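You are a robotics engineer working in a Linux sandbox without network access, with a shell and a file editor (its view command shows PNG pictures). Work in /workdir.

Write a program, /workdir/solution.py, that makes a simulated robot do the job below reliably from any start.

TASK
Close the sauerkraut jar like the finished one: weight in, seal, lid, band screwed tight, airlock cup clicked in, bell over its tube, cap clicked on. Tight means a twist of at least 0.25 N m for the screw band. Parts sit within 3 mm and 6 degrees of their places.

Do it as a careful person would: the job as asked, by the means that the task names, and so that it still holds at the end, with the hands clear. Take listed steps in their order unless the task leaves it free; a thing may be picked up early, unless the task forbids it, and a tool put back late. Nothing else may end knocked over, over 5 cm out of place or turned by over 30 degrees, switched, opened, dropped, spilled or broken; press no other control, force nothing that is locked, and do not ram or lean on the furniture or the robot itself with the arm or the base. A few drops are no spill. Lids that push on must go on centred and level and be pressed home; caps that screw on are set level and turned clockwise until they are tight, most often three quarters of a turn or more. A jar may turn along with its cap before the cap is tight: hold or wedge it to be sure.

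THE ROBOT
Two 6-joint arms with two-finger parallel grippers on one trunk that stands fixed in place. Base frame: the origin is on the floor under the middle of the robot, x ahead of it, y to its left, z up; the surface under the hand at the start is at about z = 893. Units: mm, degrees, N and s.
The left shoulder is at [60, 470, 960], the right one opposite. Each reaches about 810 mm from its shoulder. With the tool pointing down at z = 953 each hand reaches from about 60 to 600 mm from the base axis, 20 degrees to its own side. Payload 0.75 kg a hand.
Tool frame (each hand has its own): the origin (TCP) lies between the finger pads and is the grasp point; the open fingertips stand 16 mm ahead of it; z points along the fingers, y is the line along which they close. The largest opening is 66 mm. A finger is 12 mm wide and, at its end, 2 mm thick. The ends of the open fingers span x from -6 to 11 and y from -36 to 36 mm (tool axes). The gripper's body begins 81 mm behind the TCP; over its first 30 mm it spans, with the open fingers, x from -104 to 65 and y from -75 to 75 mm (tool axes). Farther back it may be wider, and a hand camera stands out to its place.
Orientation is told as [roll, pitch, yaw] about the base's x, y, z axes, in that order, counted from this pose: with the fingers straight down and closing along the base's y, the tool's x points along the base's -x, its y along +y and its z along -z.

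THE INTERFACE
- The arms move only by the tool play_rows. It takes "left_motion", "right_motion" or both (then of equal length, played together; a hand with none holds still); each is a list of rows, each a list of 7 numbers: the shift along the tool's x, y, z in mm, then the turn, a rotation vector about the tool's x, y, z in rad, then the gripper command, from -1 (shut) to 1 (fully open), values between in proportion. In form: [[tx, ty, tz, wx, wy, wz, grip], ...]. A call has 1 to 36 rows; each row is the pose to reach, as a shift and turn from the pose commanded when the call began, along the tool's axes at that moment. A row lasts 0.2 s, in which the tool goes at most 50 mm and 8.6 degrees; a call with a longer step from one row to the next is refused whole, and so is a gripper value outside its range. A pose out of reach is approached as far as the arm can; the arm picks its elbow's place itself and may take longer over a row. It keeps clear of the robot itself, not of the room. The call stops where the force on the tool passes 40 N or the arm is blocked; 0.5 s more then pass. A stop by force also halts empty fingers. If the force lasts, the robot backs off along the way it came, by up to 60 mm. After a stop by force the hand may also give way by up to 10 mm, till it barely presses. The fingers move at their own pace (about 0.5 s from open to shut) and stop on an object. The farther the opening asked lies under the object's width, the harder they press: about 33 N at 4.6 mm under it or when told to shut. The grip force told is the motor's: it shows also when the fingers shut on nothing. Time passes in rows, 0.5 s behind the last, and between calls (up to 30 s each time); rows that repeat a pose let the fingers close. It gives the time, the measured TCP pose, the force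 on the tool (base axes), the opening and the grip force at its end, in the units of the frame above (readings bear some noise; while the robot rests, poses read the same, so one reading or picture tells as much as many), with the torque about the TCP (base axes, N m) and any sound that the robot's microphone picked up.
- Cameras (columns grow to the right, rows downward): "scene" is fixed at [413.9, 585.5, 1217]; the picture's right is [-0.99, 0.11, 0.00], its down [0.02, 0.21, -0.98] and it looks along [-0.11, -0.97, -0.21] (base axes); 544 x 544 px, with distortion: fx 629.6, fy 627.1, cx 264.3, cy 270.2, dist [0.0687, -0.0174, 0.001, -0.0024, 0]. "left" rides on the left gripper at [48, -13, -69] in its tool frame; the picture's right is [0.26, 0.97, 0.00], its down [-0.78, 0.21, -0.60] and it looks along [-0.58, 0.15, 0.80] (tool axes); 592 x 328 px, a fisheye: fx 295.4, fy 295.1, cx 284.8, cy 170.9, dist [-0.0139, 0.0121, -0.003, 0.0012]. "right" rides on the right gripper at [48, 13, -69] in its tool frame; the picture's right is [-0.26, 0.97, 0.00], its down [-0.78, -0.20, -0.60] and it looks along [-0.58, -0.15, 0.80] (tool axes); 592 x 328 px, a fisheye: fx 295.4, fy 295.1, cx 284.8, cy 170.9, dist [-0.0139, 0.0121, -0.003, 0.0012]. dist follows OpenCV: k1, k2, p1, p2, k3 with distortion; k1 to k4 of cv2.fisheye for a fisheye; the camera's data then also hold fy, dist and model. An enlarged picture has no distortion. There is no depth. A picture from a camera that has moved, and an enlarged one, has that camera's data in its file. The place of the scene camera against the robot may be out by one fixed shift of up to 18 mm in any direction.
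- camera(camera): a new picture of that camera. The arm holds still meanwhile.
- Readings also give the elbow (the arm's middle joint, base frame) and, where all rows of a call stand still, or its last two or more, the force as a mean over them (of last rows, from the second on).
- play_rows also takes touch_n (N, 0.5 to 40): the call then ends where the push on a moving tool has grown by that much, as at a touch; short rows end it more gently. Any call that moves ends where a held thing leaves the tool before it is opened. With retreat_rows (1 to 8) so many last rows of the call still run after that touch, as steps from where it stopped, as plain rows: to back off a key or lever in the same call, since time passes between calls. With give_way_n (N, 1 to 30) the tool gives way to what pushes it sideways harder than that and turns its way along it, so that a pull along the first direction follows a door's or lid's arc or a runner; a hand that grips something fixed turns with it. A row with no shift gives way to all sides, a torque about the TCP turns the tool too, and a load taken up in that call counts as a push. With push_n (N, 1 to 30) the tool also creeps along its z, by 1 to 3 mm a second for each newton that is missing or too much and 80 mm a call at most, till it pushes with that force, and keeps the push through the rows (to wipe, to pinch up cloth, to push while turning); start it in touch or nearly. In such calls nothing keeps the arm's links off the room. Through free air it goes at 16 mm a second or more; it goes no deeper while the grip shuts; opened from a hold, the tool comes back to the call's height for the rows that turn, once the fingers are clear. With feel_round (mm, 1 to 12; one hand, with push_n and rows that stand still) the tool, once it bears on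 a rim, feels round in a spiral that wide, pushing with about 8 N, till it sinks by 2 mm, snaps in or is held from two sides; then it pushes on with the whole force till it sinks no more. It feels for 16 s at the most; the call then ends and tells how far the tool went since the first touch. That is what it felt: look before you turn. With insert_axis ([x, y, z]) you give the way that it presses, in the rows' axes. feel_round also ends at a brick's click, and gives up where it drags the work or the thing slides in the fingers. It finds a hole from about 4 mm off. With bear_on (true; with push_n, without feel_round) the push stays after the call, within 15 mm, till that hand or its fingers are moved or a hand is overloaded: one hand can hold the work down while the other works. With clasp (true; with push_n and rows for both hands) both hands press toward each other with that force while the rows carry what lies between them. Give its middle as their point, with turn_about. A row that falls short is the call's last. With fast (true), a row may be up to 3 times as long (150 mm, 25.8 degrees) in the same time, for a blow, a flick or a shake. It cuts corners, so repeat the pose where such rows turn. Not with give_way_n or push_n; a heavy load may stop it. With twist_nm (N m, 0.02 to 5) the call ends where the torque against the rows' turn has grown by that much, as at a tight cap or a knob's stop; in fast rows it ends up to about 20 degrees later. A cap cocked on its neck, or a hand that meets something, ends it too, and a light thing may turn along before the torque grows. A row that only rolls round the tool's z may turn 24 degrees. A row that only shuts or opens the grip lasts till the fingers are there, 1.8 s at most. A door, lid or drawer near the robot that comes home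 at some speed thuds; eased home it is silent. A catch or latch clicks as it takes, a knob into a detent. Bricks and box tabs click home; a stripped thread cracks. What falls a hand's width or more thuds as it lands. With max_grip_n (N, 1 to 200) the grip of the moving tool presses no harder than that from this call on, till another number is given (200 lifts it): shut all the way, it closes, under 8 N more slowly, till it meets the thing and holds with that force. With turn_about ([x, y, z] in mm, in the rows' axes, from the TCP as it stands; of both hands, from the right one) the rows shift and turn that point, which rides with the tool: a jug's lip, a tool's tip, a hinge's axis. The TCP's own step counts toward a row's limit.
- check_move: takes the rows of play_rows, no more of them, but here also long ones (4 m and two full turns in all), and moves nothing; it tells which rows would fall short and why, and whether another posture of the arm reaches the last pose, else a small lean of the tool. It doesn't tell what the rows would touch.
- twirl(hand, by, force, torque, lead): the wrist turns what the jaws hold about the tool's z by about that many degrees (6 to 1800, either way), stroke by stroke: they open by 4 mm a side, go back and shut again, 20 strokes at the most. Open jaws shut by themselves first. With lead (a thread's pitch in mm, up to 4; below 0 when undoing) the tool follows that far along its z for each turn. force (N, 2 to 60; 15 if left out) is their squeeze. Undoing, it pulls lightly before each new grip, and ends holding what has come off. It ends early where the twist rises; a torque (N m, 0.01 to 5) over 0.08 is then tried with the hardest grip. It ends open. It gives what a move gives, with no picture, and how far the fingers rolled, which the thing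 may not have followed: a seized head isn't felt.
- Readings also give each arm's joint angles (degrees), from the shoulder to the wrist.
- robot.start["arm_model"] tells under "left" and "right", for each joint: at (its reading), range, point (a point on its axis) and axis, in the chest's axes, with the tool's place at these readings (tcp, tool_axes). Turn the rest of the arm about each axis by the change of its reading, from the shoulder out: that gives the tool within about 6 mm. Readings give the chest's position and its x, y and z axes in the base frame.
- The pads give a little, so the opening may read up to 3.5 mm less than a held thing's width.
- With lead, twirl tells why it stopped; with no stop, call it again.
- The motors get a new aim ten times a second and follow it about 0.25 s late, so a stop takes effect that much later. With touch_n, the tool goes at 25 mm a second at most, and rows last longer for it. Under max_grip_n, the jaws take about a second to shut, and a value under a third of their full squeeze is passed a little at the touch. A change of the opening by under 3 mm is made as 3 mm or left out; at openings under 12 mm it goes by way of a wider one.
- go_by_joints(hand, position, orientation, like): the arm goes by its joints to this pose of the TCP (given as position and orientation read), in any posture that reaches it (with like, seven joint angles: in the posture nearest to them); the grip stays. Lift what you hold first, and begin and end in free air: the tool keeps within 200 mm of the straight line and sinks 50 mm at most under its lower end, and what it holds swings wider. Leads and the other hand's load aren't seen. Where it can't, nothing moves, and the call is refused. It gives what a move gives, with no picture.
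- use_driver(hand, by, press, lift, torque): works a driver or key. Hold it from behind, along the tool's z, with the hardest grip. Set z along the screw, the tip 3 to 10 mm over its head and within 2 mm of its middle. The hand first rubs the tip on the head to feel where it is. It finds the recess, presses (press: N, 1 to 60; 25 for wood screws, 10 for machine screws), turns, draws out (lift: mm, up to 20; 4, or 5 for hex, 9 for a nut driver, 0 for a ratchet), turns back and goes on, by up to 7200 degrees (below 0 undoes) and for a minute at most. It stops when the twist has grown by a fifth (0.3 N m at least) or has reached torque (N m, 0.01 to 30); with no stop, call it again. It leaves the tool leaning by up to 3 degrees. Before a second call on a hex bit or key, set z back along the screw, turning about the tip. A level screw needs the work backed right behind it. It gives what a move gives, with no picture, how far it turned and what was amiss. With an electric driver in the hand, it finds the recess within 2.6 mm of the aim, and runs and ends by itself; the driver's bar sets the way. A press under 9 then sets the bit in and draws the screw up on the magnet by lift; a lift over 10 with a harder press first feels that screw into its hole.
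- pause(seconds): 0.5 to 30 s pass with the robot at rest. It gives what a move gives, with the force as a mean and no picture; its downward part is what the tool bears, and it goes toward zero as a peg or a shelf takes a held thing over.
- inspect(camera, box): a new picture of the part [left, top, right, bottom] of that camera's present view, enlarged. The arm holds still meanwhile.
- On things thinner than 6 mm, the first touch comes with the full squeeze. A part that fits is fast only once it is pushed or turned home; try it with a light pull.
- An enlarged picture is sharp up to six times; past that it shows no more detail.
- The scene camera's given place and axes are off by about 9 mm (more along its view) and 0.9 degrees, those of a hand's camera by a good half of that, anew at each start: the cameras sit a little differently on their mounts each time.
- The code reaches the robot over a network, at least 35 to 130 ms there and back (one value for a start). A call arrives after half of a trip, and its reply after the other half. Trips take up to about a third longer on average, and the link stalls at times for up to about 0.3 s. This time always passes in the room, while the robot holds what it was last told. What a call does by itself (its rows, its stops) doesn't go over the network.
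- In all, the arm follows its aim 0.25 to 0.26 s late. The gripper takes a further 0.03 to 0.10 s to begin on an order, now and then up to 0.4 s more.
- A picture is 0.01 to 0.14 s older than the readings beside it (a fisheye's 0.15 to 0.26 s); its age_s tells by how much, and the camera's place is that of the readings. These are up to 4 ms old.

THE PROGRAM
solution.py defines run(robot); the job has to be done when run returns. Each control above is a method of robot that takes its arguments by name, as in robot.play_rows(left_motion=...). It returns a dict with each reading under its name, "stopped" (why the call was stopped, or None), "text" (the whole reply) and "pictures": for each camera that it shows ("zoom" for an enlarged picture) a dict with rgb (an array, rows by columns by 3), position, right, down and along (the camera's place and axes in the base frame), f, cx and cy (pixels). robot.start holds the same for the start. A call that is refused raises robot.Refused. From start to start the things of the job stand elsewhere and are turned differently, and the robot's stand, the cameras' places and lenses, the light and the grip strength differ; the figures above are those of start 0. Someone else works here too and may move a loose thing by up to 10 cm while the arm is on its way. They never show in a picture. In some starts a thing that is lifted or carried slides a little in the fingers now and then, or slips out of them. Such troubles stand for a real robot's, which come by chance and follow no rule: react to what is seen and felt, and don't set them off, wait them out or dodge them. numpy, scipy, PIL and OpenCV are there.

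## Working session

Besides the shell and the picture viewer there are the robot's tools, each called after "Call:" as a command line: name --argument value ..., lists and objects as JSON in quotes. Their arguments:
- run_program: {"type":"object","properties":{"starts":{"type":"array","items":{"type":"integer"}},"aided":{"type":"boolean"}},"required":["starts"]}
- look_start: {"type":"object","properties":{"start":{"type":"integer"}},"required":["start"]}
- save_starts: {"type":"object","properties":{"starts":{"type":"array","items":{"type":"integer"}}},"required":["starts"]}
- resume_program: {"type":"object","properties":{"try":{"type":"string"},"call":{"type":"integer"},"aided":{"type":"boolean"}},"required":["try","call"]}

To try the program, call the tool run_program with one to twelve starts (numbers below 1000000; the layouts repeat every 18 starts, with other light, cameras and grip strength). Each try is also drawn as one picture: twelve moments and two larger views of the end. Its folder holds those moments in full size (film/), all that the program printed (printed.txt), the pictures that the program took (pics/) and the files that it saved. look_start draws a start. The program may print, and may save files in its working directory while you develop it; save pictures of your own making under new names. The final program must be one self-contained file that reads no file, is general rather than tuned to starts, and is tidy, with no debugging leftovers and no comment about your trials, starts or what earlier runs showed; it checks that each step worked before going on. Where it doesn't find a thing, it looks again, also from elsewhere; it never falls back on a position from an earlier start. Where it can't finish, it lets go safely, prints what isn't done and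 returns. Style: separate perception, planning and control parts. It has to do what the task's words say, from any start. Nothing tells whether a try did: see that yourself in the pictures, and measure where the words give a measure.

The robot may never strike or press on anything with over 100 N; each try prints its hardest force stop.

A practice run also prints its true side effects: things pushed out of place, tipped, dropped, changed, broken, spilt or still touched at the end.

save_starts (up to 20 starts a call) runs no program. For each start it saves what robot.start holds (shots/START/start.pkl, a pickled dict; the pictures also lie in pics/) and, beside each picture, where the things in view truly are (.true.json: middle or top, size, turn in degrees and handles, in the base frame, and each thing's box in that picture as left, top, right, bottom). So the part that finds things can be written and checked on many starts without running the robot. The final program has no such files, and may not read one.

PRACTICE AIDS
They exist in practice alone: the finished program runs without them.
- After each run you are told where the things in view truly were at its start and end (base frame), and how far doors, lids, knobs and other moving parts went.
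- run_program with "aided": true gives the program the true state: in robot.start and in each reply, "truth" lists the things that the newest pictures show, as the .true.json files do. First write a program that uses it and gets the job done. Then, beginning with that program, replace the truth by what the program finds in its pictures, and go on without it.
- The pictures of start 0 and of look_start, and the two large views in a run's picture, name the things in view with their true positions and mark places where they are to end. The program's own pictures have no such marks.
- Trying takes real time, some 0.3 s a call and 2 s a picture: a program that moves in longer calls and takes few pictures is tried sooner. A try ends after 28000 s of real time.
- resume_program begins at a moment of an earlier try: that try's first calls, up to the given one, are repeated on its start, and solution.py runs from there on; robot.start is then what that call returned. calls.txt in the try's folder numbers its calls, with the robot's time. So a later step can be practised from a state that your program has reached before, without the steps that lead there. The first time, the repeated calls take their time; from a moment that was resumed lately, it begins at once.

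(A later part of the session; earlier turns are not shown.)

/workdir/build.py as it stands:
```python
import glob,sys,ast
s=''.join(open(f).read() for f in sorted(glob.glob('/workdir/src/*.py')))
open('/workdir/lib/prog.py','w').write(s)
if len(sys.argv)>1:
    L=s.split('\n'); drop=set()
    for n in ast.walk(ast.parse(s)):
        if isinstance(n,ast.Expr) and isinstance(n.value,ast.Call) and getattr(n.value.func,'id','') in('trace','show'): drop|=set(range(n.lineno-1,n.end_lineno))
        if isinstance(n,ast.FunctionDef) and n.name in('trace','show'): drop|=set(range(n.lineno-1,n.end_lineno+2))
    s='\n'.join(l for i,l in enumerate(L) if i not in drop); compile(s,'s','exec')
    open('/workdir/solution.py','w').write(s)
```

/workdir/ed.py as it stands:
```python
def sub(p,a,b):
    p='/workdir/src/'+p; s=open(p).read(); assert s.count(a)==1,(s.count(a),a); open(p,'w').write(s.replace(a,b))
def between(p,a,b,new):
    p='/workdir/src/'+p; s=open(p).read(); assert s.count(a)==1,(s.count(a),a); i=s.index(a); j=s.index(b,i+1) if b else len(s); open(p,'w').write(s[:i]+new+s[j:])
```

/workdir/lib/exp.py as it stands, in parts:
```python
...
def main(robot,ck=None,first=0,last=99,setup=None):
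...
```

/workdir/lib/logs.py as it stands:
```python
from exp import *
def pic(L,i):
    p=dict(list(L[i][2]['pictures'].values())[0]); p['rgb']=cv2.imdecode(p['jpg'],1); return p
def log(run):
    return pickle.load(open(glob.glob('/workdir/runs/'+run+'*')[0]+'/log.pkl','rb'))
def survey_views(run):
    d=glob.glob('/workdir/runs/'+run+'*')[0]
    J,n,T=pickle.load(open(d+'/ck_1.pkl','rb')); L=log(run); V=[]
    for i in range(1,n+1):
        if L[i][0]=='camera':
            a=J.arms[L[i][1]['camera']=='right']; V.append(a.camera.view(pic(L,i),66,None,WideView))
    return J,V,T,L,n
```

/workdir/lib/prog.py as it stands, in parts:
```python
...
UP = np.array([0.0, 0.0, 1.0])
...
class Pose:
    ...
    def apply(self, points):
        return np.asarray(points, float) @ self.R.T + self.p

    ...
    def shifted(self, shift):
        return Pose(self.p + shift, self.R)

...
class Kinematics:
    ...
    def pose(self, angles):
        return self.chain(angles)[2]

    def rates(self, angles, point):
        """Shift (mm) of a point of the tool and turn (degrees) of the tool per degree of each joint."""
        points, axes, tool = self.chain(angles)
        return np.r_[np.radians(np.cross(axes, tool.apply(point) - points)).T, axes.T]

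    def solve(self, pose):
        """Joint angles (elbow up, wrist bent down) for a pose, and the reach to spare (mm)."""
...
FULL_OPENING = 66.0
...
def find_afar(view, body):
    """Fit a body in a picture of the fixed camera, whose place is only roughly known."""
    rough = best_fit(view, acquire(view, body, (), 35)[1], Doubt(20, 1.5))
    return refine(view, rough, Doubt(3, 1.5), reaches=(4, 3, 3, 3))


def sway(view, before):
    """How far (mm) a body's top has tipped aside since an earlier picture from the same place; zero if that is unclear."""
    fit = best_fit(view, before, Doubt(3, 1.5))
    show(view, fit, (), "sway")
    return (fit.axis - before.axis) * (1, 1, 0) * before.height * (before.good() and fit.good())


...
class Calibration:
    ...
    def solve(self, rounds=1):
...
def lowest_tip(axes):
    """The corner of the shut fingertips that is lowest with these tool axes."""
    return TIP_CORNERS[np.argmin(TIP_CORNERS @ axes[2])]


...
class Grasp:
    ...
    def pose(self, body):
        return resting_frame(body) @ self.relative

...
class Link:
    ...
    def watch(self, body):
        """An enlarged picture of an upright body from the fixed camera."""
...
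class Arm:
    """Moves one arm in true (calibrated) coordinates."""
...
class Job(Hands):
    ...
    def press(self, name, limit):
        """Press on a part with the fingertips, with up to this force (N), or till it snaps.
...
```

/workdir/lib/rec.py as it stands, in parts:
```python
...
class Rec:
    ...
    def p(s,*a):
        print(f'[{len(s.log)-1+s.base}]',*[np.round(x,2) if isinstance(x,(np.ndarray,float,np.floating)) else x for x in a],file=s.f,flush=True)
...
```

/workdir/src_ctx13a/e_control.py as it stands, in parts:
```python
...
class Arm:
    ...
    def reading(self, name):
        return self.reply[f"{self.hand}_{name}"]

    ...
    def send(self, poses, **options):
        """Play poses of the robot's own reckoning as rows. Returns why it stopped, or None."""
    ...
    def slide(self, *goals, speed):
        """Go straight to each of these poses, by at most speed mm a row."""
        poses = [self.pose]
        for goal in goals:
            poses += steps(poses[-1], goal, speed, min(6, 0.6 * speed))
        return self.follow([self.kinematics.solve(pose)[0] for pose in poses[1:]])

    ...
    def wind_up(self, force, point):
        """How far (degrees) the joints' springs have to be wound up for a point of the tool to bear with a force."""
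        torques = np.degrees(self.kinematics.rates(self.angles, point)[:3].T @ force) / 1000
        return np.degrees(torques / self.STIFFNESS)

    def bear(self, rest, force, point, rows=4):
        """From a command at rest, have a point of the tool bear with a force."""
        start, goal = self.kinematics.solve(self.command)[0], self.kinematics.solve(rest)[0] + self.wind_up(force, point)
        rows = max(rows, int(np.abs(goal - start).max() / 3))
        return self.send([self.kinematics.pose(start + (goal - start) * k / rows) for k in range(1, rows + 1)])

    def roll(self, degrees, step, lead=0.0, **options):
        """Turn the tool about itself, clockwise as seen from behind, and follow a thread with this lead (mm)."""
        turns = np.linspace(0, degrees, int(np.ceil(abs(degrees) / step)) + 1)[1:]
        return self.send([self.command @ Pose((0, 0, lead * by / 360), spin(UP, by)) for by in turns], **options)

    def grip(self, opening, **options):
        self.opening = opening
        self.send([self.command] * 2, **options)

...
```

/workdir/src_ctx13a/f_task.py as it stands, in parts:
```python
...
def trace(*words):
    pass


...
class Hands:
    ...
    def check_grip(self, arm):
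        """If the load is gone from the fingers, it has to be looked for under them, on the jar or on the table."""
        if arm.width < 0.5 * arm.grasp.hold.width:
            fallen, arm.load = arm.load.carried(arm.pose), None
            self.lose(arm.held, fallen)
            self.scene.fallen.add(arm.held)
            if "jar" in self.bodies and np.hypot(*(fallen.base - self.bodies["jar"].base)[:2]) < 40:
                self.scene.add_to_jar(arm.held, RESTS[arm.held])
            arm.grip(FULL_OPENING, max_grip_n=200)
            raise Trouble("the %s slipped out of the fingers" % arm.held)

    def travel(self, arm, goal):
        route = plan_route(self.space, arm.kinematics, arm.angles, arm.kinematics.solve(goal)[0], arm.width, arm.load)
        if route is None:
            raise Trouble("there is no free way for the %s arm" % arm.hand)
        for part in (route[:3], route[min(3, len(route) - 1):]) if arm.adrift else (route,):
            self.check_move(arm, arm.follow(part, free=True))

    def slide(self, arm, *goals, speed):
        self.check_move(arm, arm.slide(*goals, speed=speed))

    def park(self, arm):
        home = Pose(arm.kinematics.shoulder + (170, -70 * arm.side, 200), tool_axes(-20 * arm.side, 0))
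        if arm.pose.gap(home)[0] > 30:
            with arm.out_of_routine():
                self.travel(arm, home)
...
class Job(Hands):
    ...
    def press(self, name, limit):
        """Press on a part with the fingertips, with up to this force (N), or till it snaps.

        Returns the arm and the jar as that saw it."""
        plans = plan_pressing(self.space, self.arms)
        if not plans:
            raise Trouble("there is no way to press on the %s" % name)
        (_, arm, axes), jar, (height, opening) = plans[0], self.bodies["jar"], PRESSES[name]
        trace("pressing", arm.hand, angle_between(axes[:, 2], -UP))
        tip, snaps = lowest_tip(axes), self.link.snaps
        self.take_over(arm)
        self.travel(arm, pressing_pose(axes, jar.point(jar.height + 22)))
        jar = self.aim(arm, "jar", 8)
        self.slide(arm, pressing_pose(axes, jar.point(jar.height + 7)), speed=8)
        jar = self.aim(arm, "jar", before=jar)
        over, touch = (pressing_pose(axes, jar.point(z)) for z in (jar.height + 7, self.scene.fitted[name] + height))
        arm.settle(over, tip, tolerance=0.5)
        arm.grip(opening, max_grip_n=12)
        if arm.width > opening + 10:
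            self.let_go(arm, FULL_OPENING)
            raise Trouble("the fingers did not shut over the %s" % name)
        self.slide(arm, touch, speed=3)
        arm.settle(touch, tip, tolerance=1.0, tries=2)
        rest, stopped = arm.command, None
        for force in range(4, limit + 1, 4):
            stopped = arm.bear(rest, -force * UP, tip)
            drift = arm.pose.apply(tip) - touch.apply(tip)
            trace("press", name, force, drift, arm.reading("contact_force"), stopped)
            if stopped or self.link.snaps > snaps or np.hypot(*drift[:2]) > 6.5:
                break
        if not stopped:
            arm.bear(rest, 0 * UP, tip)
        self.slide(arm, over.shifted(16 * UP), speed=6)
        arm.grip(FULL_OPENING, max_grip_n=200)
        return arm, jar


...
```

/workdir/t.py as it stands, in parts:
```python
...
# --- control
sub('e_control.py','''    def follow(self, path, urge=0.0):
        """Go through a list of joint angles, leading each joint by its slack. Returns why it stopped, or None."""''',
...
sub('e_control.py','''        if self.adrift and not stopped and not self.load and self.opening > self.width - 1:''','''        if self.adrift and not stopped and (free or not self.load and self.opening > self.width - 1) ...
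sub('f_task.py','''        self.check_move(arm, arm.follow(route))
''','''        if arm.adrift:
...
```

View /workdir/v/m128.png

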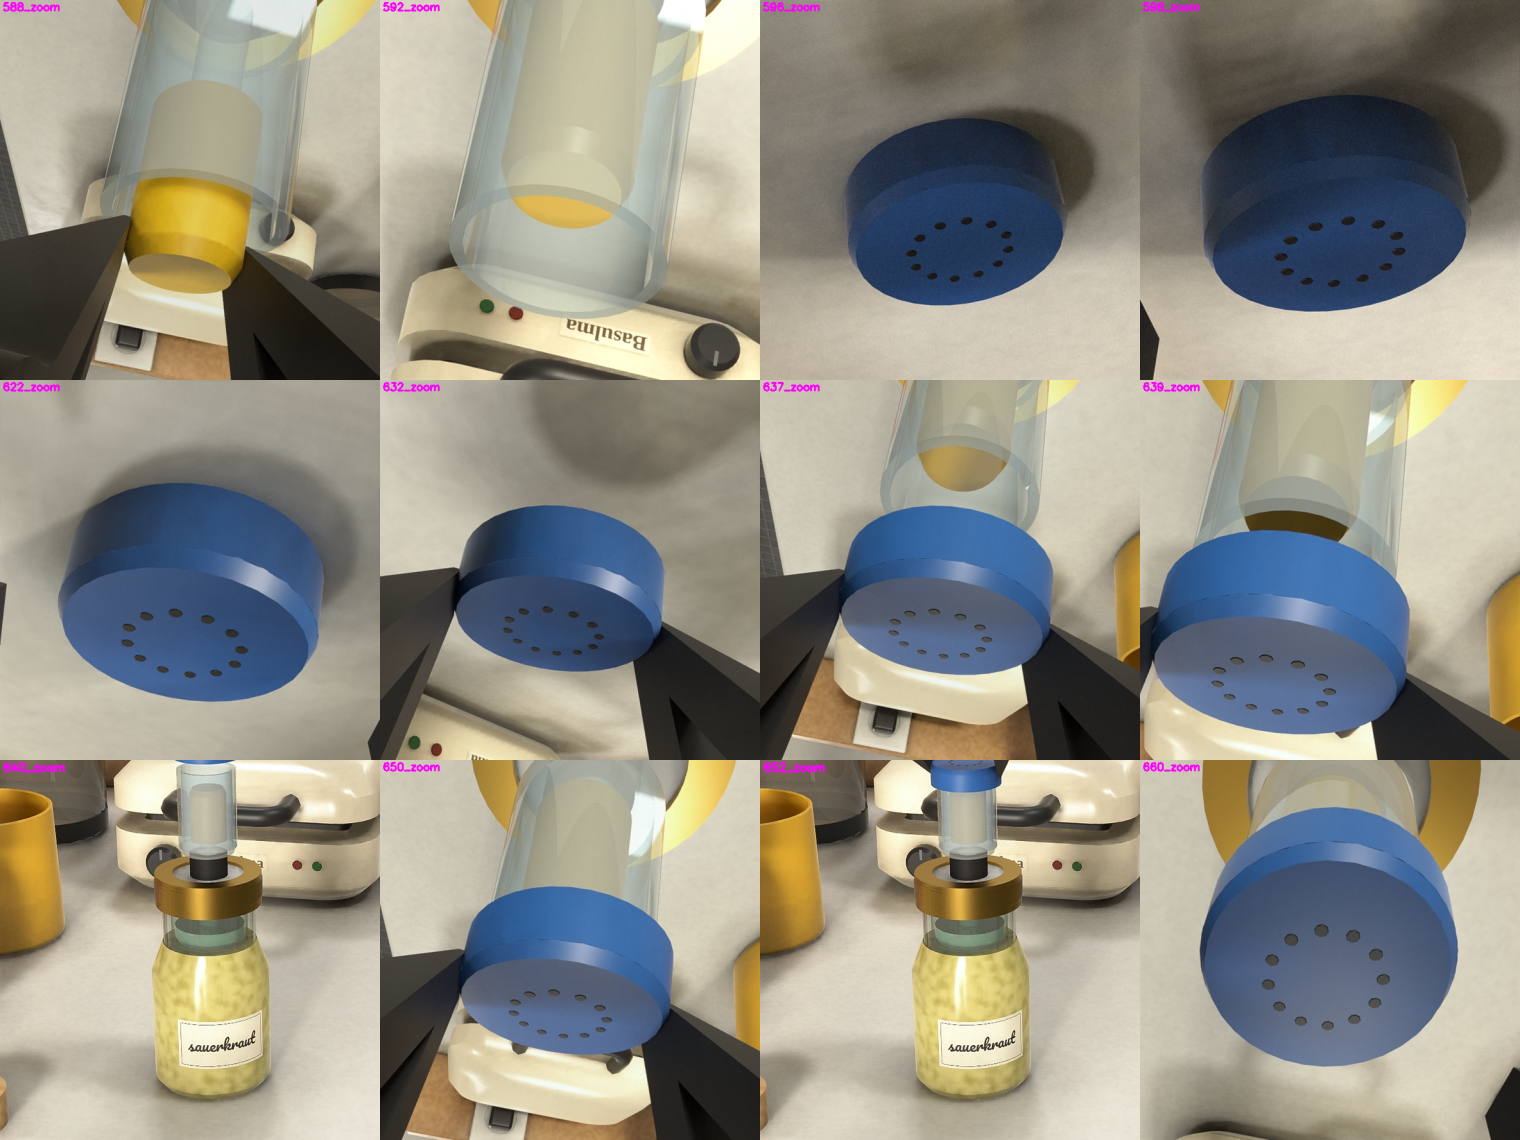

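```bash
cd /workdir && for r in 065_start128 065_start129; do echo == $r; awk '/CHECKPOINT 7/{f=1} f' runs/$r/out.txt | cut -c1-170; done; cat t_b4.py
```

```text
== 065_start128
[417] CHECKPOINT 7 417
[417] TIME 658.7 501.8 wall 645.12 cpu 91.15 table 893.26
[417]   ERR jar [-1.27  6.1   1.51] [0. 0. 1.] tilt 0
[417]   TRUE bell [-1.  0.] z [153. 184.] tilt 0 yaw -39.0
[417] staging cap 30.92 [] right 30.0 [440.95 -50.53 914.22]
[421] aim cap [-0.11  1.65 -1.22] tilt 0.14 sup 0.79 0.86 176 [0.14 0.19 0.17]
[423] aim cap [-0.12  1.44 -0.51] tilt 0.06 sup 0.73 0.81 212 [0.1  0.14 0.11]
[429] grip 0.56 39.4 13.8
[431] load cap [ 0.2  -0.55 -0.1 ] turned 0.42 sup 0.85 0.89 157 w 39.4
[433] load cap [-0.02 -0.02 -0.01] turned 0.05 sup 0.9 0.93 154 w 39.4
[439] aim cap [-0.08 -1.59 -0.58] tilt 0.13 sup 0.9 0.93 179 [0.11 0.16 0.15]
[439] grasp cap 12.27 left 30.0
[444] aim cap [-0.57 -1.19  0.51] tilt 0.39 sup 0.85 0.89 170 [0.16 0.06 0.14]
[446] aim cap [ 0.03 -0.29  0.57] tilt 0.43 sup 0.84 0.89 212 [0.11 0.04 0.09]
[455] grip 0.88 39.4 13.9
[457] load cap [ 0.36 -0.46  0.32] turned 0.43 sup 0.92 0.94 147 w 39.4
[459] aim jar [-0.14  0.36 -0.28] tilt 0.72 sup 0.82 0.4 148 [0.16 0.05 0.16]
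[461] load cap [-0.02  0.02 -0.  ] turned 0.11 sup 0.99 0.97 150 w 39.4
[463] aim jar [0.2  0.18 0.48] tilt 0.35 sup 0.77 0.42 112 [0.1  0.08 0.17]
[470] lined up cap [ 0.8  -1.14 -0.39]
[471] load cap [ 0.01 -0.01  0.  ] turned 0.09 sup 0.9 0.91 149 w 39.4
[473] load cap [-0.04  0.01 -0.01] turned 0.13 sup 0.98 0.97 150 w 39.4
[473] lowered cap 186.8 [ 0.7  -0.31 -1.96] 0.06
[475] sway [-0.35 -0.07 -0.  ] 0.88 0.67 208 [ -7.74 -10.49  16.95]
[479] seat cap [0.14 0.15 0.09] 0.33 0.99 0.98 151
[479] pressing left 18.0
[481] aim jar [ 0.28 -0.08 -1.02] tilt 0.7 sup 0.91 0.76 224 [0.07 0.05 0.13]
[483] aim jar [ 0.11 -0.26 -0.67] tilt 0.66 sup 0.85 0.65 315 [0.05 0.04 0.09]
[493] press cap 4 [-0.19 -0.16  0.91] [5.4, -6.7, 10.7] None
[494] press cap 8 [-0.49  0.35  0.72] [3.8, -3.9, 12.6] None
[495] EVENT play_rows ['heard: snap'] None
[495] press cap 12 [-1.44  0.94 -0.14] [2.6, -3.1, 14.0] None
[498] CHECKPOINT 8 498
[498] TIME 793.9 707.2 wall 756.01 cpu 106.63 table 893.05
[498]   ERR jar [-0.88  6.34  0.05] [0. 0. 1.] tilt 0
[498]   TRUE cap [0. 1.] z [185. 197.] tilt 0 yaw -161.0
[499] UNDONE []
[499] TIME 797.7 707.2 wall 757.69 cpu 106.68 table 893.05
[499]   ERR jar [-0.88  6.34  0.05] [0. 0. 1.] tilt 0
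[499]   TRUE weight [0. 2.] z [ 90. 116.] tilt 0 yaw 26.0
[499]   TRUE seal [-1.  0.] z [118. 127.] tilt 0 yaw -44.0
[499]   TRUE lid [0. 1.] z [122. 144.] tilt 0 yaw 72.0
[499]   TRUE band [0. 0.] z [113. 132.] tilt 0 yaw 4.0
[499]   TRUE cup [0. 1.] z [130. 195.] tilt 0 yaw 78.0
[499]   TRUE bell [-1.  0.] z [153. 184.] tilt 0 yaw -40.0
[499]   TRUE cap [0. 1.] z [185. 197.] tilt 0 yaw -161.0
== 065_start129
[383] CHECKPOINT 7 383
[383] TIME 581.0 400.6 wall 569.54 cpu 57.75 table 892.12
[383]   ERR jar [ 2.78 -0.41 -0.01] [0. 0. 1.] tilt 0
[383]   TRUE bell [ 0. -1.] z [153. 184.] tilt 0 yaw 71.0
[383] grasp cap 16.21 left 42.0
[386] aim cap [-0.03  0.48 -0.03] tilt 0.43 sup 0.87 0.91 168 [0.2  0.12 0.13]
[388] aim cap [-0.11  0.37  0.35] tilt 0.37 sup 0.78 0.84 208 [0.14 0.08 0.07]
[394] grip 0.18 39.1 13.3
[396] load cap [0.41 0.27 0.07] turned 0.63 sup 0.82 0.85 149 w 39.1
[398] aim jar [-0.15 -0.09 -0.01] tilt 0.5 sup 0.86 0.53 135 [0.22 0.07 0.16]
[400] load cap [-0.08  0.01 -0.02] turned 0.27 sup 0.87 0.88 149 w 39.1
[402] aim jar [0.08 0.16 0.08] tilt 0.56 sup 0.98 0.56 90 [0.15 0.11 0.18]
[408] lined up cap [-0.05 -0.49  0.04]
[409] load cap [ 0.07 -0.    0.02] turned 0.2 sup 0.89 0.88 149 w 39.1
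[411] load cap [ 0.01  0.03 -0.08] turned 1.17 sup 0.93 0.92 150 w 39.1
[411] lowered cap 186.8 [-0.3   0.24 -1.1 ] 1.3
[413] sway [-0.   -0.12 -0.  ] 0.88 0.63 235 [-25.5   -4.11  11.35]
[417] seat cap [-0.27 -0.44  0.84] 0.21 1.0 0.99 151
[417] pressing left 18.0
[419] aim jar [ 0.5  -0.62 -0.63] tilt 0.36 sup 0.89 0.83 205 [0.08 0.05 0.13]
[421] aim jar [-0.22  0.35  0.03] tilt 0.47 sup 0.85 0.68 288 [0.05 0.04 0.09]
[429] press cap 4 [-0.21  0.56  0.64] [2.8, -2.5, 3.3] None
[430] press cap 8 [-1.07  1.13  0.46] [-0.6, 0.2, 6.3] None
[431] press cap 12 [-1.07  1.08  0.35] [7.0, -8.6, 17.5] None
[432] EVENT play_rows ['heard: snap'] None
[432] press cap 16 [-1.93  2.26 -0.24] [-1.7, 1.9, 11.6] None
[435] CHECKPOINT 8 435
[435] TIME 661.7 400.6 wall 640.89 cpu 63.08 table 892.29
[435]   ERR jar [ 3.11 -0.86 -0.44] [0. 0. 1.] tilt 0
[435]   TRUE cap [ 0. -1.] z [185. 197.] tilt 0 yaw 87.0
[436] UNDONE []
[436] TIME 665.5 400.6 wall 642.41 cpu 63.12 table 892.29
[436]   ERR jar [ 3.11 -0.86 -0.44] [0. 0. 1.] tilt 0
[436]   TRUE weight [-1. -2.] z [ 90. 116.] tilt 0 yaw -142.0
[436]   TRUE seal [0. 0.] z [118. 127.] tilt 0 yaw -123.0
[436]   TRUE lid [ 0. -1.] z [122. 144.] tilt 0 yaw -41.0
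[436]   TRUE band [0. 0.] z [113. 132.] tilt 0 yaw 15.0
[436]   TRUE cup [ 0. -1.] z [130. 195.] tilt 0 yaw 126.0
[436]   TRUE bell [ 0. -2.] z [153. 184.] tilt 0 yaw 71.0
[436]   TRUE cap [ 0. -1.] z [185. 197.] tilt 0 yaw 87.0
import sys,re; sys.path.insert(0,'/workdir/lib')
from logs import *
for pre in sys.argv[1:]:
 for d in sorted(glob.glob('/workdir/runs/'+pre+'*')):
    L=pickle.load(open(d+'/log.pkl','rb')); out=open(d+'/out.txt').read()
    m=re.match(r'\[(\d+)\] restore gap',out); base=int(m.group(1))-1 if m else 0
    print('==',d[-12:])
    for l in out.splitlines():
        mm=re.match(r'\[(\d+)\] (lined up cap|lowered bell|seat bell|lowered cap|sway|seat cap|press cap|PRINT (cap|bell)|UNDONE|Trace)',l)
        if not mm: continue
        k=min(int(mm.group(1))-base,len(L)-1)
        while k>0:
            T={NAMES.get(t['name']):t for t in (L[k][2].get('truth') or [])}
            if 'bell' in T and 'cup' in T: break
            k-=1
        if k==0: print(l[:100]); continue
        c=np.array(T['cup']['centre'])
        print('%-78s'%l[:78],'cup',c[:2],'t',T['cup']['tilt'],'bell',(T['bell']['centre']-c)[:2],'t',T['bell']['tilt'],'cap',(T['cap']['centre']-c) if 'cap' in T else '')
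```

```bash
cd /workdir && grep -n "def find_afar" -A42 src/c_perception.py; grep -h "press cap" runs/058_*/out.txt runs/05[0-7]_*/out.txt 2>/dev/null| cut -c1-90 | head -90; ls -d runs/05[5-8]*; grep -h "CHECKPOINT 8" runs/058*/out.txt
```

```text
341:def find_afar(view, body):
342-    """Fit a body in a picture of the fixed camera, whose place is only roughly known."""
343-    rough = best_fit(view, acquire(view, body, (), 35)[1], Doubt(20, 1.5))
344-    return refine(view, rough, Doubt(3, 1.5), reaches=(4, 3, 3, 3))
345-
346-
347-def sway(view, before):
348-    """How far (mm) a body's top has tipped aside since an earlier picture from the same place; zero if that is unclear."""
349-    fit = best_fit(view, before, Doubt(3, 1.5))
350-    show(view, fit, (), "sway")
351-    return (fit.axis - before.axis) * (1, 1, 0) * before.height * (before.good() and fit.good())
352-
353-
354-def presence(view, body, others):
355-    """How much of a body's silhouette has the body's colours; it tends to one where little of it is in sight."""
356-    pixels = np.mgrid[:view.size[0]:4, :view.size[1]:4].T.reshape(-1, 2)
357-    rays, eye = view.rays(pixels), view.pose.p
358-    colours = body.colours_seen(eye, rays)
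359-    colours[nearest(others, eye, rays) < body.depth(eye[None], rays, clear=True)] = ""
360-    likeness = [view.likeness(colour)[tuple(pixels[colours == colour].T[::-1])] for colour in set(colours) - {"", "white", "glass"}]
361-    return float((np.concatenate([[], *likeness]).sum() + 30) / (sum(map(len, likeness)) + 30))
362-
363-
364-def plan_view(views, images, cells, height, blank):
365-    """The mean of these images over the views, on a level plane; it tends to blank where few views show a cell."""
366-    points, total, count = np.dstack([cells, np.full(cells.shape[:2], height)]), 0.5 * blank, 0.5
367-    for view, image in zip(views, images):
368-        total, count = total + view.read(image * view.shown, points), count + view.read(view.shown, points)
369-    return (total / count).astype(np.float32)
370-
371-
372-def contrast(image, inner, outer):
373-    """For each pixel, the image's mean under one mask less its mean under another."""
374-    return cv2.filter2D(image, -1, (inner / inner.sum() - outer / outer.sum()).astype(np.float32))
375-
376-
377-def find_table_edges(views, cells, table):
378-    """The lines round the table's top, which is the palest and brightest area; none if too little of it shows."""
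379-    values = [view.smooth.max(-1) for view in views]
380-    pale = [view.likeness("table") * (value > 0.72 * np.percentile(value[view.shown], 80)) for view, value in zip(views, values)]
381-    top = ndimage.binary_opening(plan_view(views, pale, cells, table, 0.0) > 0.72, iterations=2)
382-    return ConvexHull(cells[top]).equations if top.sum() > 2000 else np.zeros((0, 3))
383-
[502] press cap 4 [-1.04 -0.97  0.42] [8.4, -8.1, 12.4] None
[503] press cap 8 [-1.22 -0.79  0.2 ] [7.1, -7.7, 14.1] None
[504] press cap 12 [-1.77 -0.54  0.3 ] [7.2, -7.9, 17.0] None
[505] press cap 16 [-2.68  0.84  0.44] [3.5, -3.0, 17.3] None
[506] press cap 20 [-2.93  0.98 -0.44] [0.0, -0.9, 18.8] None
[518] press cap 4 [-0.49  0.26  0.9 ] [8.5, -7.0, 13.4] None
[519] press cap 8 [-1.87  1.54  0.52] [-4.7, 4.2, 2.8] None
[520] press cap 12 [-2.31  2.1   0.45] [0.1, -0.6, 11.7] None
[521] press cap 16 [-2.24  2.53  0.46] [-2.2, 1.4, 14.6] None
[522] press cap 20 [-2.04  2.28 -0.51] [5.2, -5.7, 22.0] None
[515] press cap 4 [ 0.14 -0.37  1.2 ] [2.0, -3.8, 6.4] None
[516] press cap 8 [ 0.04 -0.27  0.9 ] [6.4, -8.8, 14.7] None
[517] press cap 12 [-1.02  1.34  1.42] [-2.7, 3.5, 10.1] None
[518] press cap 16 [-0.95  1.48  0.22] [0.4, -0.1, 14.5] None
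[488] press cap 4 [-0.2  -0.01  1.47] [1.9, -0.4, 5.2] None
[489] press cap 8 [-0.85  0.62  1.38] [2.2, -3.4, 7.8] None
[490] press cap 12 [-0.75  0.62  0.08] [1.4, -0.7, 12.4] None
[589] press cap 4 [-0.02  0.07 -0.76] [7.5, 8.8, 10.4] None
[590] press cap 8 [-1.01 -0.59 -0.95] [2.8, 4.2, 8.6] None
[591] press cap 12 [-1.65 -1.39 -0.82] [3.0, 2.1, 10.6] None
[592] press cap 16 [-1.48 -1.22 -0.91] [4.7, 5.2, 17.7] None
[593] press cap 20 [-2.34 -2.39 -1.57] [3.2, 2.2, 18.6] None
[570] press cap 4 [-1.3  -1.54  1.17] [-6.9, -9.1, -6.5] None
[571] press cap 8 [-1.36 -1.31 -0.8 ] [-6.1, -7.3, -2.5] None
[572] press cap 12 [-1.16 -1.07 -1.11] [-1.4, -2.7, 7.6] None
[573] press cap 16 [-1.33 -1.23 -1.19] [1.2, -0.3, 13.7] None
[574] press cap 20 [-1.58 -1.53 -1.38] [3.2, 3.0, 19.5] None
[575] press cap 24 [-1.38 -1.78 -1.87] [1.9, 2.0, 22.3] None
[501] press cap 4 [-1.68 -1.03 -1.18] [0.1, -0.9, 0.7] None
[502] press cap 8 [-1.95 -1.69 -2.75] [1.4, 2.5, 4.8] None
[503] press cap 12 [-2.1  -1.87 -3.23] [-7.3, -6.4, 1.1] None
[504] press cap 16 [-2.   -1.87 -4.53] [-0.3, 0.5, 10.5] None
[459] press cap 4 [-1.22 -1.85  0.81] [-7.3, -7.1, -6.4] None
[460] press cap 8 [-0.28 -1.55  0.2 ] [1.0, 1.3, 6.6] None
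[461] press cap 12 [-0.65 -2.11  0.02] [-4.9, -6.8, 4.2] None
[462] press cap 16 [-0.79 -2.11 -0.87] [-0.1, 0.1, 12.9] None
[459] press cap 4 [-0.32 -1.05  0.06] [5.5, 6.2, 8.0] None
[460] press cap 8 [-0.47 -1.39 -0.24] [0.1, -0.2, 3.8] None
[461] press cap 12 [-0.96 -2.05 -0.1 ] [-3.4, -6.1, 3.5] None
[462] press cap 16 [-0.72 -2.14 -0.41] [-1.3, -2.7, 10.9] None
[463] press cap 20 [-1.31 -3.23 -0.96] [0.4, 0.2, 17.0] None
runs/055_start29
runs/056_start29
runs/057_start53
runs/058_start65
runs/058_start71
runs/058_start74
runs/058_start83
runs/058_start89
runs/058_start94
[509] CHECKPOINT 8 509
[525] CHECKPOINT 8 525
[521] CHECKPOINT 8 521
[493] CHECKPOINT 8 493
```

```bash
cd /workdir && cat > lib/prs.py <<'E'
from exp import *
def bell(R):
    T=R.truth; c=np.array(T['airlock cup']['centre']); return 'cup',c[:2],'bell',(np.array(T['airlock bell']['centre'])-c)[:2],'jar',np.array(T['sauerkraut jar']['centre'][:2])
def probe(n,limit):
    def setup(R,J):
        jar=J.bodies['jar']; up=find_afar(J.link.watch(jar),jar); R.p('START',*bell(R))
        old=Arm.bear
        def bear(self,rest,force,point,rows=4):
            r=old(self,rest,force,point,rows); R.p('   SWAY',force,sway(J.link.watch(jar),up)[:2],'tip',self.pose.apply(point)); return r
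        Arm.bear=bear
        for k in range(n):
            J.press('cap',limit); R.p('AFTER',sway(J.link.watch(jar),up)[:2],*bell(R))
            up=find_afar(J.link.watch(jar),jar)
    return setup
E
cat > solution.py <<'E'
import sys
sys.path.insert(0,'/workdir/lib')
from prs import *
def run(robot): main(robot,'065_start128/ck_8.pkl',8,8,probe(6,24))
E
python3 build.py
```

```text
(no output)
```

Call:
resume_program --try "065_start128" --call 498 --aided true

```text
start 128: the program ran to its end; ended at 1007 s after 181 calls; force stops 0; side effects: none; picture: runs/066_start128/film.png
truly, at the start (base frame, mm): sauerkraut jar middle [474.0, 123.0, 955.0], turned -103.0 degrees; pickle weight middle [414.0, 32.0, 906.0], turned 76.0 degrees; jar seal middle [445.0, -48.0, 898.0], turned -55.0 degrees; airlock lid middle [629.0, -13.0, 904.0], turned 102.0 degrees; airlock bell middle [347.0, 107.0, 908.0], turned 0.0 degrees; screw band middle [370.0, 182.0, 902.0], turned -134.0 degrees; airlock cup middle [578.0, 337.0, 910.0], turned -103.0 degrees; dust cap middle [499.0, 21.0, 899.0], turned -137.0 degrees; airlock stand middle [440.0, 242.0, 903.0], turned -135.0 degrees; finished kraut jar middle [601.0, 205.0, 992.0], turned -90.0 degrees
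truly, at the end (base frame, mm): sauerkraut jar middle [413.0, 97.0, 955.0], turned -110.0 degrees; pickle weight middle [412.0, 98.0, 996.0], turned 26.0 degrees; jar seal middle [412.0, 97.0, 1016.0], turned -44.0 degrees; airlock lid middle [412.0, 97.0, 1026.0], turned 72.0 degrees; airlock bell middle [411.0, 98.0, 1061.0], turned -41.0 degrees; screw band middle [413.0, 97.0, 1016.0], turned 4.0 degrees; airlock cup middle [412.0, 97.0, 1055.0], turned 78.0 degrees; dust cap middle [412.0, 97.0, 1084.0], turned -161.0 degrees; airlock stand middle [440.0, 242.0, 903.0], turned -135.0 degrees
truly, parts that move: waffle iron dial turns from 0 (shut) to 90 (open) degrees: 0 at the start, 0 to 0 on the way, 0 at the end; waffle iron lid turns from 0 (shut) to 100 (open) degrees: -0 at the start, -0 to -0 on the way, -0 at the end; top baking drawer slides from 0 (shut) to 392 (open) mm: 0 at the start, 0 to 0 on the way, 0 at the end; vacuum pump knob slides from 0 (shut) to 26 (open) mm: -0 at the start, -0 to -0 on the way, -0 at the end; vacuum canister lid turns from 0 (shut) to 102 (open) degrees: -0 at the start, -0 to -0 on the way, -0 at the end; second baking drawer slides from 0 (shut) to 392 (open) mm: 0 at the start, 0 to 0 on the way, 0 at the end
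undone []
```

```bash
cd /workdir; grep -v "aim jar\|pressing\|press cap" runs/066_start128/out.txt | cut -c1-150
```

```text
[499] restore gap left (0.42949173631999066, 0.009742289617712192)
[500] restore gap right (1.134215577141697, 0.3197564086087777)
[501] START cup [414.  96.] bell [-1. -1.] jar [414.  95.]
[513]    SWAY [-0. -0. -4.] [-0.27  0.25] tip [ 413.68  100.64 1090.08]
[515]    SWAY [-0. -0. -8.] [-0.43  0.41] tip [ 413.46  100.87 1089.89]
[517]    SWAY [ -0.  -0. -12.] [-0.57  0.77] tip [ 412.99  101.5  1089.62]
[519]    SWAY [ -0.  -0. -16.] [-1.5  1.8] tip [ 411.8   102.49 1089.85]
[521]    SWAY [ -0.  -0. -20.] [-1.7   2.12] tip [ 411.19  103.12 1089.88]
[523]    SWAY [ -0.  -0. -24.] [-1.97  2.57] tip [ 410.68  103.7  1089.93]
[525]    SWAY [0. 0. 0.] [ 0.08 -0.03] tip [ 412.14  102.03 1090.44]
[528] AFTER [ 0.07 -0.03] cup [414.  96.] bell [-1.  0.] jar [414.  95.]
[541]    SWAY [-0. -0. -4.] [-0.48  0.68] tip [ 412.08  101.04 1090.06]
[543]    SWAY [-0. -0. -8.] [-1.21  1.46] tip [ 411.15  101.91 1090.09]
[545]    SWAY [ -0.  -0. -12.] [-1.66  2.1 ] tip [ 410.4   102.64 1090.07]
[547]    SWAY [ -0.  -0. -16.] [-1.31  1.52] tip [ 410.84  101.88 1090.04]
[549]    SWAY [ -0.  -0. -20.] [-1.88  2.37] tip [ 410.09  102.87 1089.98]
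[551]    SWAY [ -0.  -0. -24.] [-2.08  2.92] tip [ 409.58  103.55 1090.04]
[553]    SWAY [0. 0. 0.] [0.04 0.06] tip [ 411.48  101.52 1090.61]
[556] AFTER [-0.01  0.05] cup [413.  96.] bell [0. 0.] jar [413.  96.]
[570]    SWAY [-0. -0. -4.] [-0.2  0.2] tip [ 411.89  102.26 1089.8 ]
[572]    SWAY [-0. -0. -8.] [-0.84  1.1 ] tip [ 410.64  103.15 1089.75]
[574]    SWAY [ -0.  -0. -12.] [-0.72  0.81] tip [ 410.81  102.93 1089.62]
[576]    SWAY [ -0.  -0. -16.] [-0.53  0.8 ] tip [ 411.03  102.85 1089.55]
[578]    SWAY [ -0.  -0. -20.] [-1.13  1.43] tip [ 410.28  103.63 1089.59]
[580]    SWAY [ -0.  -0. -24.] [-1.07  1.15] tip [ 410.57  103.28 1089.45]
[582]    SWAY [0. 0. 0.] [-0.07  0.11] tip [ 411.38  102.13 1090.4 ]
[585] AFTER [-0.02  0.07] cup [413.  97.] bell [-1. -1.] jar [413.  96.]
[600]    SWAY [-0. -0. -4.] [-0.16  0.17] tip [ 410.79  103.49 1090.21]
[602]    SWAY [-0. -0. -8.] [-0.13  0.11] tip [ 410.81  103.5  1089.94]
[604]    SWAY [ -0.  -0. -12.] [-0.28  0.26] tip [ 410.59  103.73 1089.75]
[606]    SWAY [ -0.  -0. -16.] [-0.3   0.35] tip [ 410.59  103.83 1089.75]
[608]    SWAY [ -0.  -0. -20.] [-0.91  1.1 ] tip [ 409.83  104.82 1089.4 ]
[610]    SWAY [ -0.  -0. -24.] [-0.62  0.69] tip [ 410.25  104.39 1089.28]
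[612]    SWAY [0. 0. 0.] [-0.02  0.06] tip [ 411.62  102.96 1090.73]
[615] AFTER [-0.03  0.06] cup [413.  97.] bell [-1. -1.] jar [413.  96.]
[631]    SWAY [-0. -0. -4.] [-0.26  0.25] tip [ 412.05  101.99 1090.06]
[633]    SWAY [-0. -0. -8.] [-0.58  0.7 ] tip [ 411.58  102.58 1089.89]
[635]    SWAY [ -0.  -0. -12.] [-0.52  0.79] tip [ 411.88  102.57 1089.69]
[637]    SWAY [ -0.  -0. -16.] [-0.7   0.88] tip [ 411.68  102.78 1089.59]
[639]    SWAY [ -0.  -0. -20.] [-1.22  1.42] tip [ 410.97  103.41 1089.51]
[641]    SWAY [ -0.  -0. -24.] [-1.35  1.95] tip [ 410.36  103.94 1089.73]
[643]    SWAY [0. 0. 0.] [0.02 0.05] tip [ 410.58  103.56 1090.59]
[646] AFTER [0.07 0.07] cup [413.  97.] bell [-2.  0.] jar [413.  96.]
[662]    SWAY [-0. -0. -4.] [-0.15  0.21] tip [ 411.77  102.13 1089.76]
[664]    SWAY [-0. -0. -8.] [-0.62  0.76] tip [ 411.13  102.28 1089.59]
[666]    SWAY [ -0.  -0. -12.] [-0.95  1.56] tip [ 410.65  103.44 1089.77]
[668]    SWAY [ -0.  -0. -16.] [-0.93  1.5 ] tip [ 410.65  103.34 1089.67]
[670]    SWAY [ -0.  -0. -20.] [-1.34  1.7 ] tip [ 409.77  103.76 1089.67]
[672]    SWAY [ -0.  -0. -24.] [-1.35  1.89] tip [ 409.62  104.07 1089.65]
[674]    SWAY [0. 0. 0.] [0.01 0.03] tip [ 411.23  102.14 1090.43]
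[677] AFTER [0.   0.03] cup [412.  97.] bell [-1.  1.] jar [413.  97.]
[679] UNDONE []
[679] TIME 1007.1 795.4 wall 246.38 cpu 28.95 table 892.87
[679]   ERR jar [-0.2   4.91 -0.06] [0. 0. 1.] tilt 0
[679]   TRUE weight [-1.  1.] z [ 90. 116.] tilt 0 yaw 26.0
[679]   TRUE seal [-1.  0.] z [118. 127.] tilt 0 yaw -44.0
[679]   TRUE lid [-1.  0.] z [122. 144.] tilt 0 yaw 72.0
[679]   TRUE band [0. 0.] z [113. 132.] tilt 0 yaw 4.0
[679]   TRUE cup [-1.  0.] z [130. 195.] tilt 0 yaw 78.0
[679]   TRUE bell [-2.  1.] z [153. 184.] tilt 0 yaw -41.0
[679]   TRUE cap [-1.  0.] z [185. 197.] tilt 0 yaw -161.0
```

```bash
cd /workdir && python3 - <<'E'
from ed import *
between('e_control.py','    def bear(self, rest','    def roll(','''    def bear(self, rest, force, point, aside, rows=4):
        """From a command at rest, have a point of the tool bear with a force.

        Waist and wrist, which have the least friction, urge the point aside by (x, y) mm."""
        start, goal = self.kinematics.solve(self.command)[0], self.kinematics.solve(rest)[0] + self.wind_up(force, point)
        goal[[0, 4]] += np.linalg.solve(self.kinematics.rates(self.angles, point)[:2, [0, 4]], aside)
        rows = max(rows, int(np.abs(goal - start).max() / 3))
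        return self.send([self.kinematics.pose(start + (goal - start) * k / rows) for k in range(1, rows + 1)])

''')
between('f_task.py','        rest, stopped = arm.command, None','        self.slide(arm, over.shifted(16 * UP), speed=6)','''        self.bear_down(arm, tip, limit)
''')
sub('f_task.py','''        tip, snaps = lowest_tip(axes), self.link.snaps
''','''        tip = lowest_tip(axes)
''')
sub('f_task.py','''        arm.grip(FULL_OPENING, max_grip_n=200)
        return arm, jar
''','''        arm.grip(FULL_OPENING, max_grip_n=200)
        return arm, jar

    def bear_down(self, arm, tip, limit):
        """Press harder and harder, up to a limit or a snap, and ease off. The tip is kept from drifting, which tips the jar."""
        rest, start, snaps, steering = arm.command, arm.pose.apply(tip), self.link.snaps, np.zeros(2)
        for force in range(4, limit + 1, 4):
            if arm.bear(rest, -force * UP, tip, force * steering):
                return
            drift = (arm.pose.apply(tip) - start)[:2]
            steering = np.clip(steering - drift / (force + 4), -0.25, 0.25)
            trace("press", force, drift, steering, arm.reading("contact_force"))
            if self.link.snaps > snaps or np.linalg.norm(drift) > 6:
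                break
        if not arm.bear(rest, -force * UP, tip, force * steering):
            arm.bear(rest, 0 * UP, tip, (0, 0), rows=12)
''')
E
python3 build.py; sed -i 's/def bear(self,rest,force,point,rows=4)/def bear(self,rest,force,point,aside,rows=4)/; s/old(self,rest,force,point,rows)/old(self,rest,force,point,aside,rows)/' lib/prs.py
```

```text
(no output)
```

Call:
resume_program --try "065_start128" --call 498 --aided true

```text
start 128: the program ran to its end; ended at 1025 s after 192 calls; force stops 0; side effects: none; picture: runs/067_start128/film.png
truly, at the start (base frame, mm): sauerkraut jar middle [474.0, 123.0, 955.0], turned -103.0 degrees; pickle weight middle [414.0, 32.0, 906.0], turned 76.0 degrees; jar seal middle [445.0, -48.0, 898.0], turned -55.0 degrees; airlock lid middle [629.0, -13.0, 904.0], turned 102.0 degrees; airlock bell middle [347.0, 107.0, 908.0], turned 0.0 degrees; screw band middle [370.0, 182.0, 902.0], turned -134.0 degrees; airlock cup middle [578.0, 337.0, 910.0], turned -103.0 degrees; dust cap middle [499.0, 21.0, 899.0], turned -137.0 degrees; airlock stand middle [440.0, 242.0, 903.0], turned -135.0 degrees; finished kraut jar middle [601.0, 205.0, 992.0], turned -90.0 degrees
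truly, at the end (base frame, mm): sauerkraut jar middle [414.0, 95.0, 955.0], turned -110.0 degrees; pickle weight middle [414.0, 97.0, 996.0], turned 26.0 degrees; airlock lid middle [414.0, 96.0, 1026.0], turned 72.0 degrees; airlock bell middle [412.0, 96.0, 1061.0], turned -40.0 degrees; screw band middle [414.0, 95.0, 1016.0], turned 4.0 degrees; airlock cup middle [414.0, 96.0, 1055.0], turned 78.0 degrees; dust cap middle [414.0, 96.0, 1084.0], turned -161.0 degrees; airlock stand middle [440.0, 242.0, 903.0], turned -135.0 degrees
truly, parts that move: waffle iron dial turns from 0 (shut) to 90 (open) degrees: 0 at the start, 0 to 0 on the way, 0 at the end; waffle iron lid turns from 0 (shut) to 100 (open) degrees: -0 at the start, -0 to -0 on the way, -0 at the end; top baking drawer slides from 0 (shut) to 392 (open) mm: 0 at the start, 0 to 0 on the way, 0 at the end
undone []
```

```bash
cd /workdir; grep "SWAY\|AFTER\|START\|Error" runs/067_start128/out.txt | cut -c1-150
```

```text
[501] START cup [414.  96.] bell [-1. -1.] jar [414.  95.]
[512]    SWAY [-0. -0. -4.] [-0.5   0.65] tip [ 412.16  101.12 1090.2 ]
[514]    SWAY [-0. -0. -8.] [ 0.34 -0.42] tip [ 412.72  100.74 1089.96]
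[516]    SWAY [ -0.  -0. -12.] [-0.01 -0.07] tip [ 412.37  101.06 1089.75]
[518]    SWAY [ -0.  -0. -16.] [ 0.29 -0.25] tip [ 412.42  100.95 1089.65]
[520]    SWAY [ -0.  -0. -20.] [ 0.08 -0.01] tip [ 412.22  101.15 1089.57]
[522]    SWAY [ -0.  -0. -24.] [-0.1   0.01] tip [ 412.12  101.11 1089.43]
[524]    SWAY [ -0.  -0. -24.] [-0.02 -0.06] tip [ 412.19  101.03 1089.44]
[526]    SWAY [0. 0. 0.] [-0.02 -0.03] tip [ 412.06  101.63 1090.59]
[529] AFTER [ 0.   -0.03] cup [414.  95.] bell [-1.  0.] jar [414.  95.]
[539]    SWAY [-0. -0. -4.] [-0.08  0.15] tip [ 412.42  100.39 1089.82]
[541]    SWAY [-0. -0. -8.] [-0.43  0.71] tip [ 411.89  101.25 1090.04]
[543]    SWAY [ -0.  -0. -12.] [-0.1   0.12] tip [ 412.73  100.43 1089.85]
[545]    SWAY [ -0.  -0. -16.] [-0.32  0.53] tip [ 412.17  100.95 1089.7 ]
[547]    SWAY [ -0.  -0. -20.] [-0.23  0.29] tip [ 412.56  100.65 1089.59]
[549]    SWAY [ -0.  -0. -24.] [-0.16  0.27] tip [ 412.64  100.67 1089.41]
[551]    SWAY [ -0.  -0. -24.] [-0.13  0.27] tip [ 412.62  100.59 1089.42]
[553]    SWAY [0. 0. 0.] [-0.04  0.1 ] tip [ 412.65  100.81 1090.14]
[556] AFTER [-0.04  0.06] cup [414.  96.] bell [-1. -1.] jar [414.  95.]
[572]    SWAY [-0. -0. -4.] [0.   0.01] tip [ 413.51  101.82 1089.79]
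[574]    SWAY [-0. -0. -8.] [-0.22  0.23] tip [ 413.14  102.06 1089.69]
[576]    SWAY [ -0.  -0. -12.] [-0.63  1.04] tip [ 412.41  102.96 1089.87]
[578]    SWAY [ -0.  -0. -16.] [-0.2   0.28] tip [ 413.07  102.24 1089.43]
[580]    SWAY [ -0.  -0. -20.] [-0.24  0.28] tip [ 413.07  102.23 1089.34]
[582]    SWAY [ -0.  -0. -24.] [-0.27  0.25] tip [ 413.16  102.09 1089.29]
[584]    SWAY [ -0.  -0. -24.] [-0.26  0.27] tip [ 413.04  102.18 1089.26]
[586]    SWAY [0. 0. 0.] [ 0.11 -0.15] tip [ 413.25  101.91 1089.91]
[589] AFTER [ 0.06 -0.01] cup [414.  96.] bell [-1.  0.] jar [414.  95.]
[605]    SWAY [-0. -0. -4.] [-0.14  0.1 ] tip [ 413.47  101.94 1090.11]
[607]    SWAY [-0. -0. -8.] [-0.94  1.09] tip [ 412.36  103.18 1089.74]
[609]    SWAY [ -0.  -0. -12.] [-0.7   0.75] tip [ 412.78  102.65 1089.73]
[611]    SWAY [ -0.  -0. -16.] [-0.14  0.02] tip [ 413.9   101.68 1089.6 ]
[613]    SWAY [ -0.  -0. -20.] [-0.19  0.16] tip [ 413.93  101.71 1089.42]
[615]    SWAY [ -0.  -0. -24.] [-0.14 -0.02] tip [ 414.16  101.45 1089.39]
[617]    SWAY [ -0.  -0. -24.] [-0.26  0.17] tip [ 413.95  101.68 1089.41]
[619]    SWAY [0. 0. 0.] [-0.04 -0.01] tip [ 413.25  101.86 1090.24]
[622] AFTER [-0.01  0.02] cup [414.  96.] bell [-1.  0.] jar [414.  95.]
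[638]    SWAY [-0. -0. -4.] [-0.11  0.11] tip [ 413.1   101.24 1090.1 ]
[640]    SWAY [-0. -0. -8.] [-0.42  0.38] tip [ 412.9   101.45 1089.8 ]
[642]    SWAY [ -0.  -0. -12.] [-0.82  1.3 ] tip [ 412.25  102.58 1089.78]
[644]    SWAY [ -0.  -0. -16.] [-0.24  0.23] tip [ 413.15  101.38 1089.66]
[646]    SWAY [ -0.  -0. -20.] [-0.36  0.24] tip [ 413.07  101.46 1089.45]
[648]    SWAY [ -0.  -0. -24.] [-0.28  0.13] tip [ 413.17  101.31 1089.37]
[650]    SWAY [ -0.  -0. -24.] [-0.32  0.1 ] tip [ 413.14  101.19 1089.34]
[652]    SWAY [0. 0. 0.] [-0.14  0.06] tip [ 413.    101.49 1090.14]
[655] AFTER [0.03 0.01] cup [414.  96.] bell [-2.  1.] jar [414.  96.]
[671]    SWAY [-0. -0. -4.] [-0.64  0.82] tip [ 411.48  102.83 1089.86]
[673]    SWAY [-0. -0. -8.] [-0.01 -0.04] tip [ 411.77  102.52 1089.66]
[675]    SWAY [ -0.  -0. -12.] [ 0.11 -0.3 ] tip [ 412.09  102.4  1089.54]
[677]    SWAY [ -0.  -0. -16.] [ 0.11 -0.22] tip [ 412.11  102.42 1089.37]
[679]    SWAY [ -0.  -0. -20.] [-0.07 -0.1 ] tip [ 412.09  102.49 1089.28]
[681]    SWAY [ -0.  -0. -24.] [-0.12 -0.12] tip [ 412.18  102.39 1089.18]
[683]    SWAY [ -0.  -0. -24.] [-0.12 -0.11] tip [ 412.3   102.26 1089.17]
[685]    SWAY [0. 0. 0.] [-0.2   0.02] tip [ 413.27  101.17 1090.29]
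[688] AFTER [-0.17  0.01] cup [414.  96.] bell [-2.  0.] jar [414.  95.]
```

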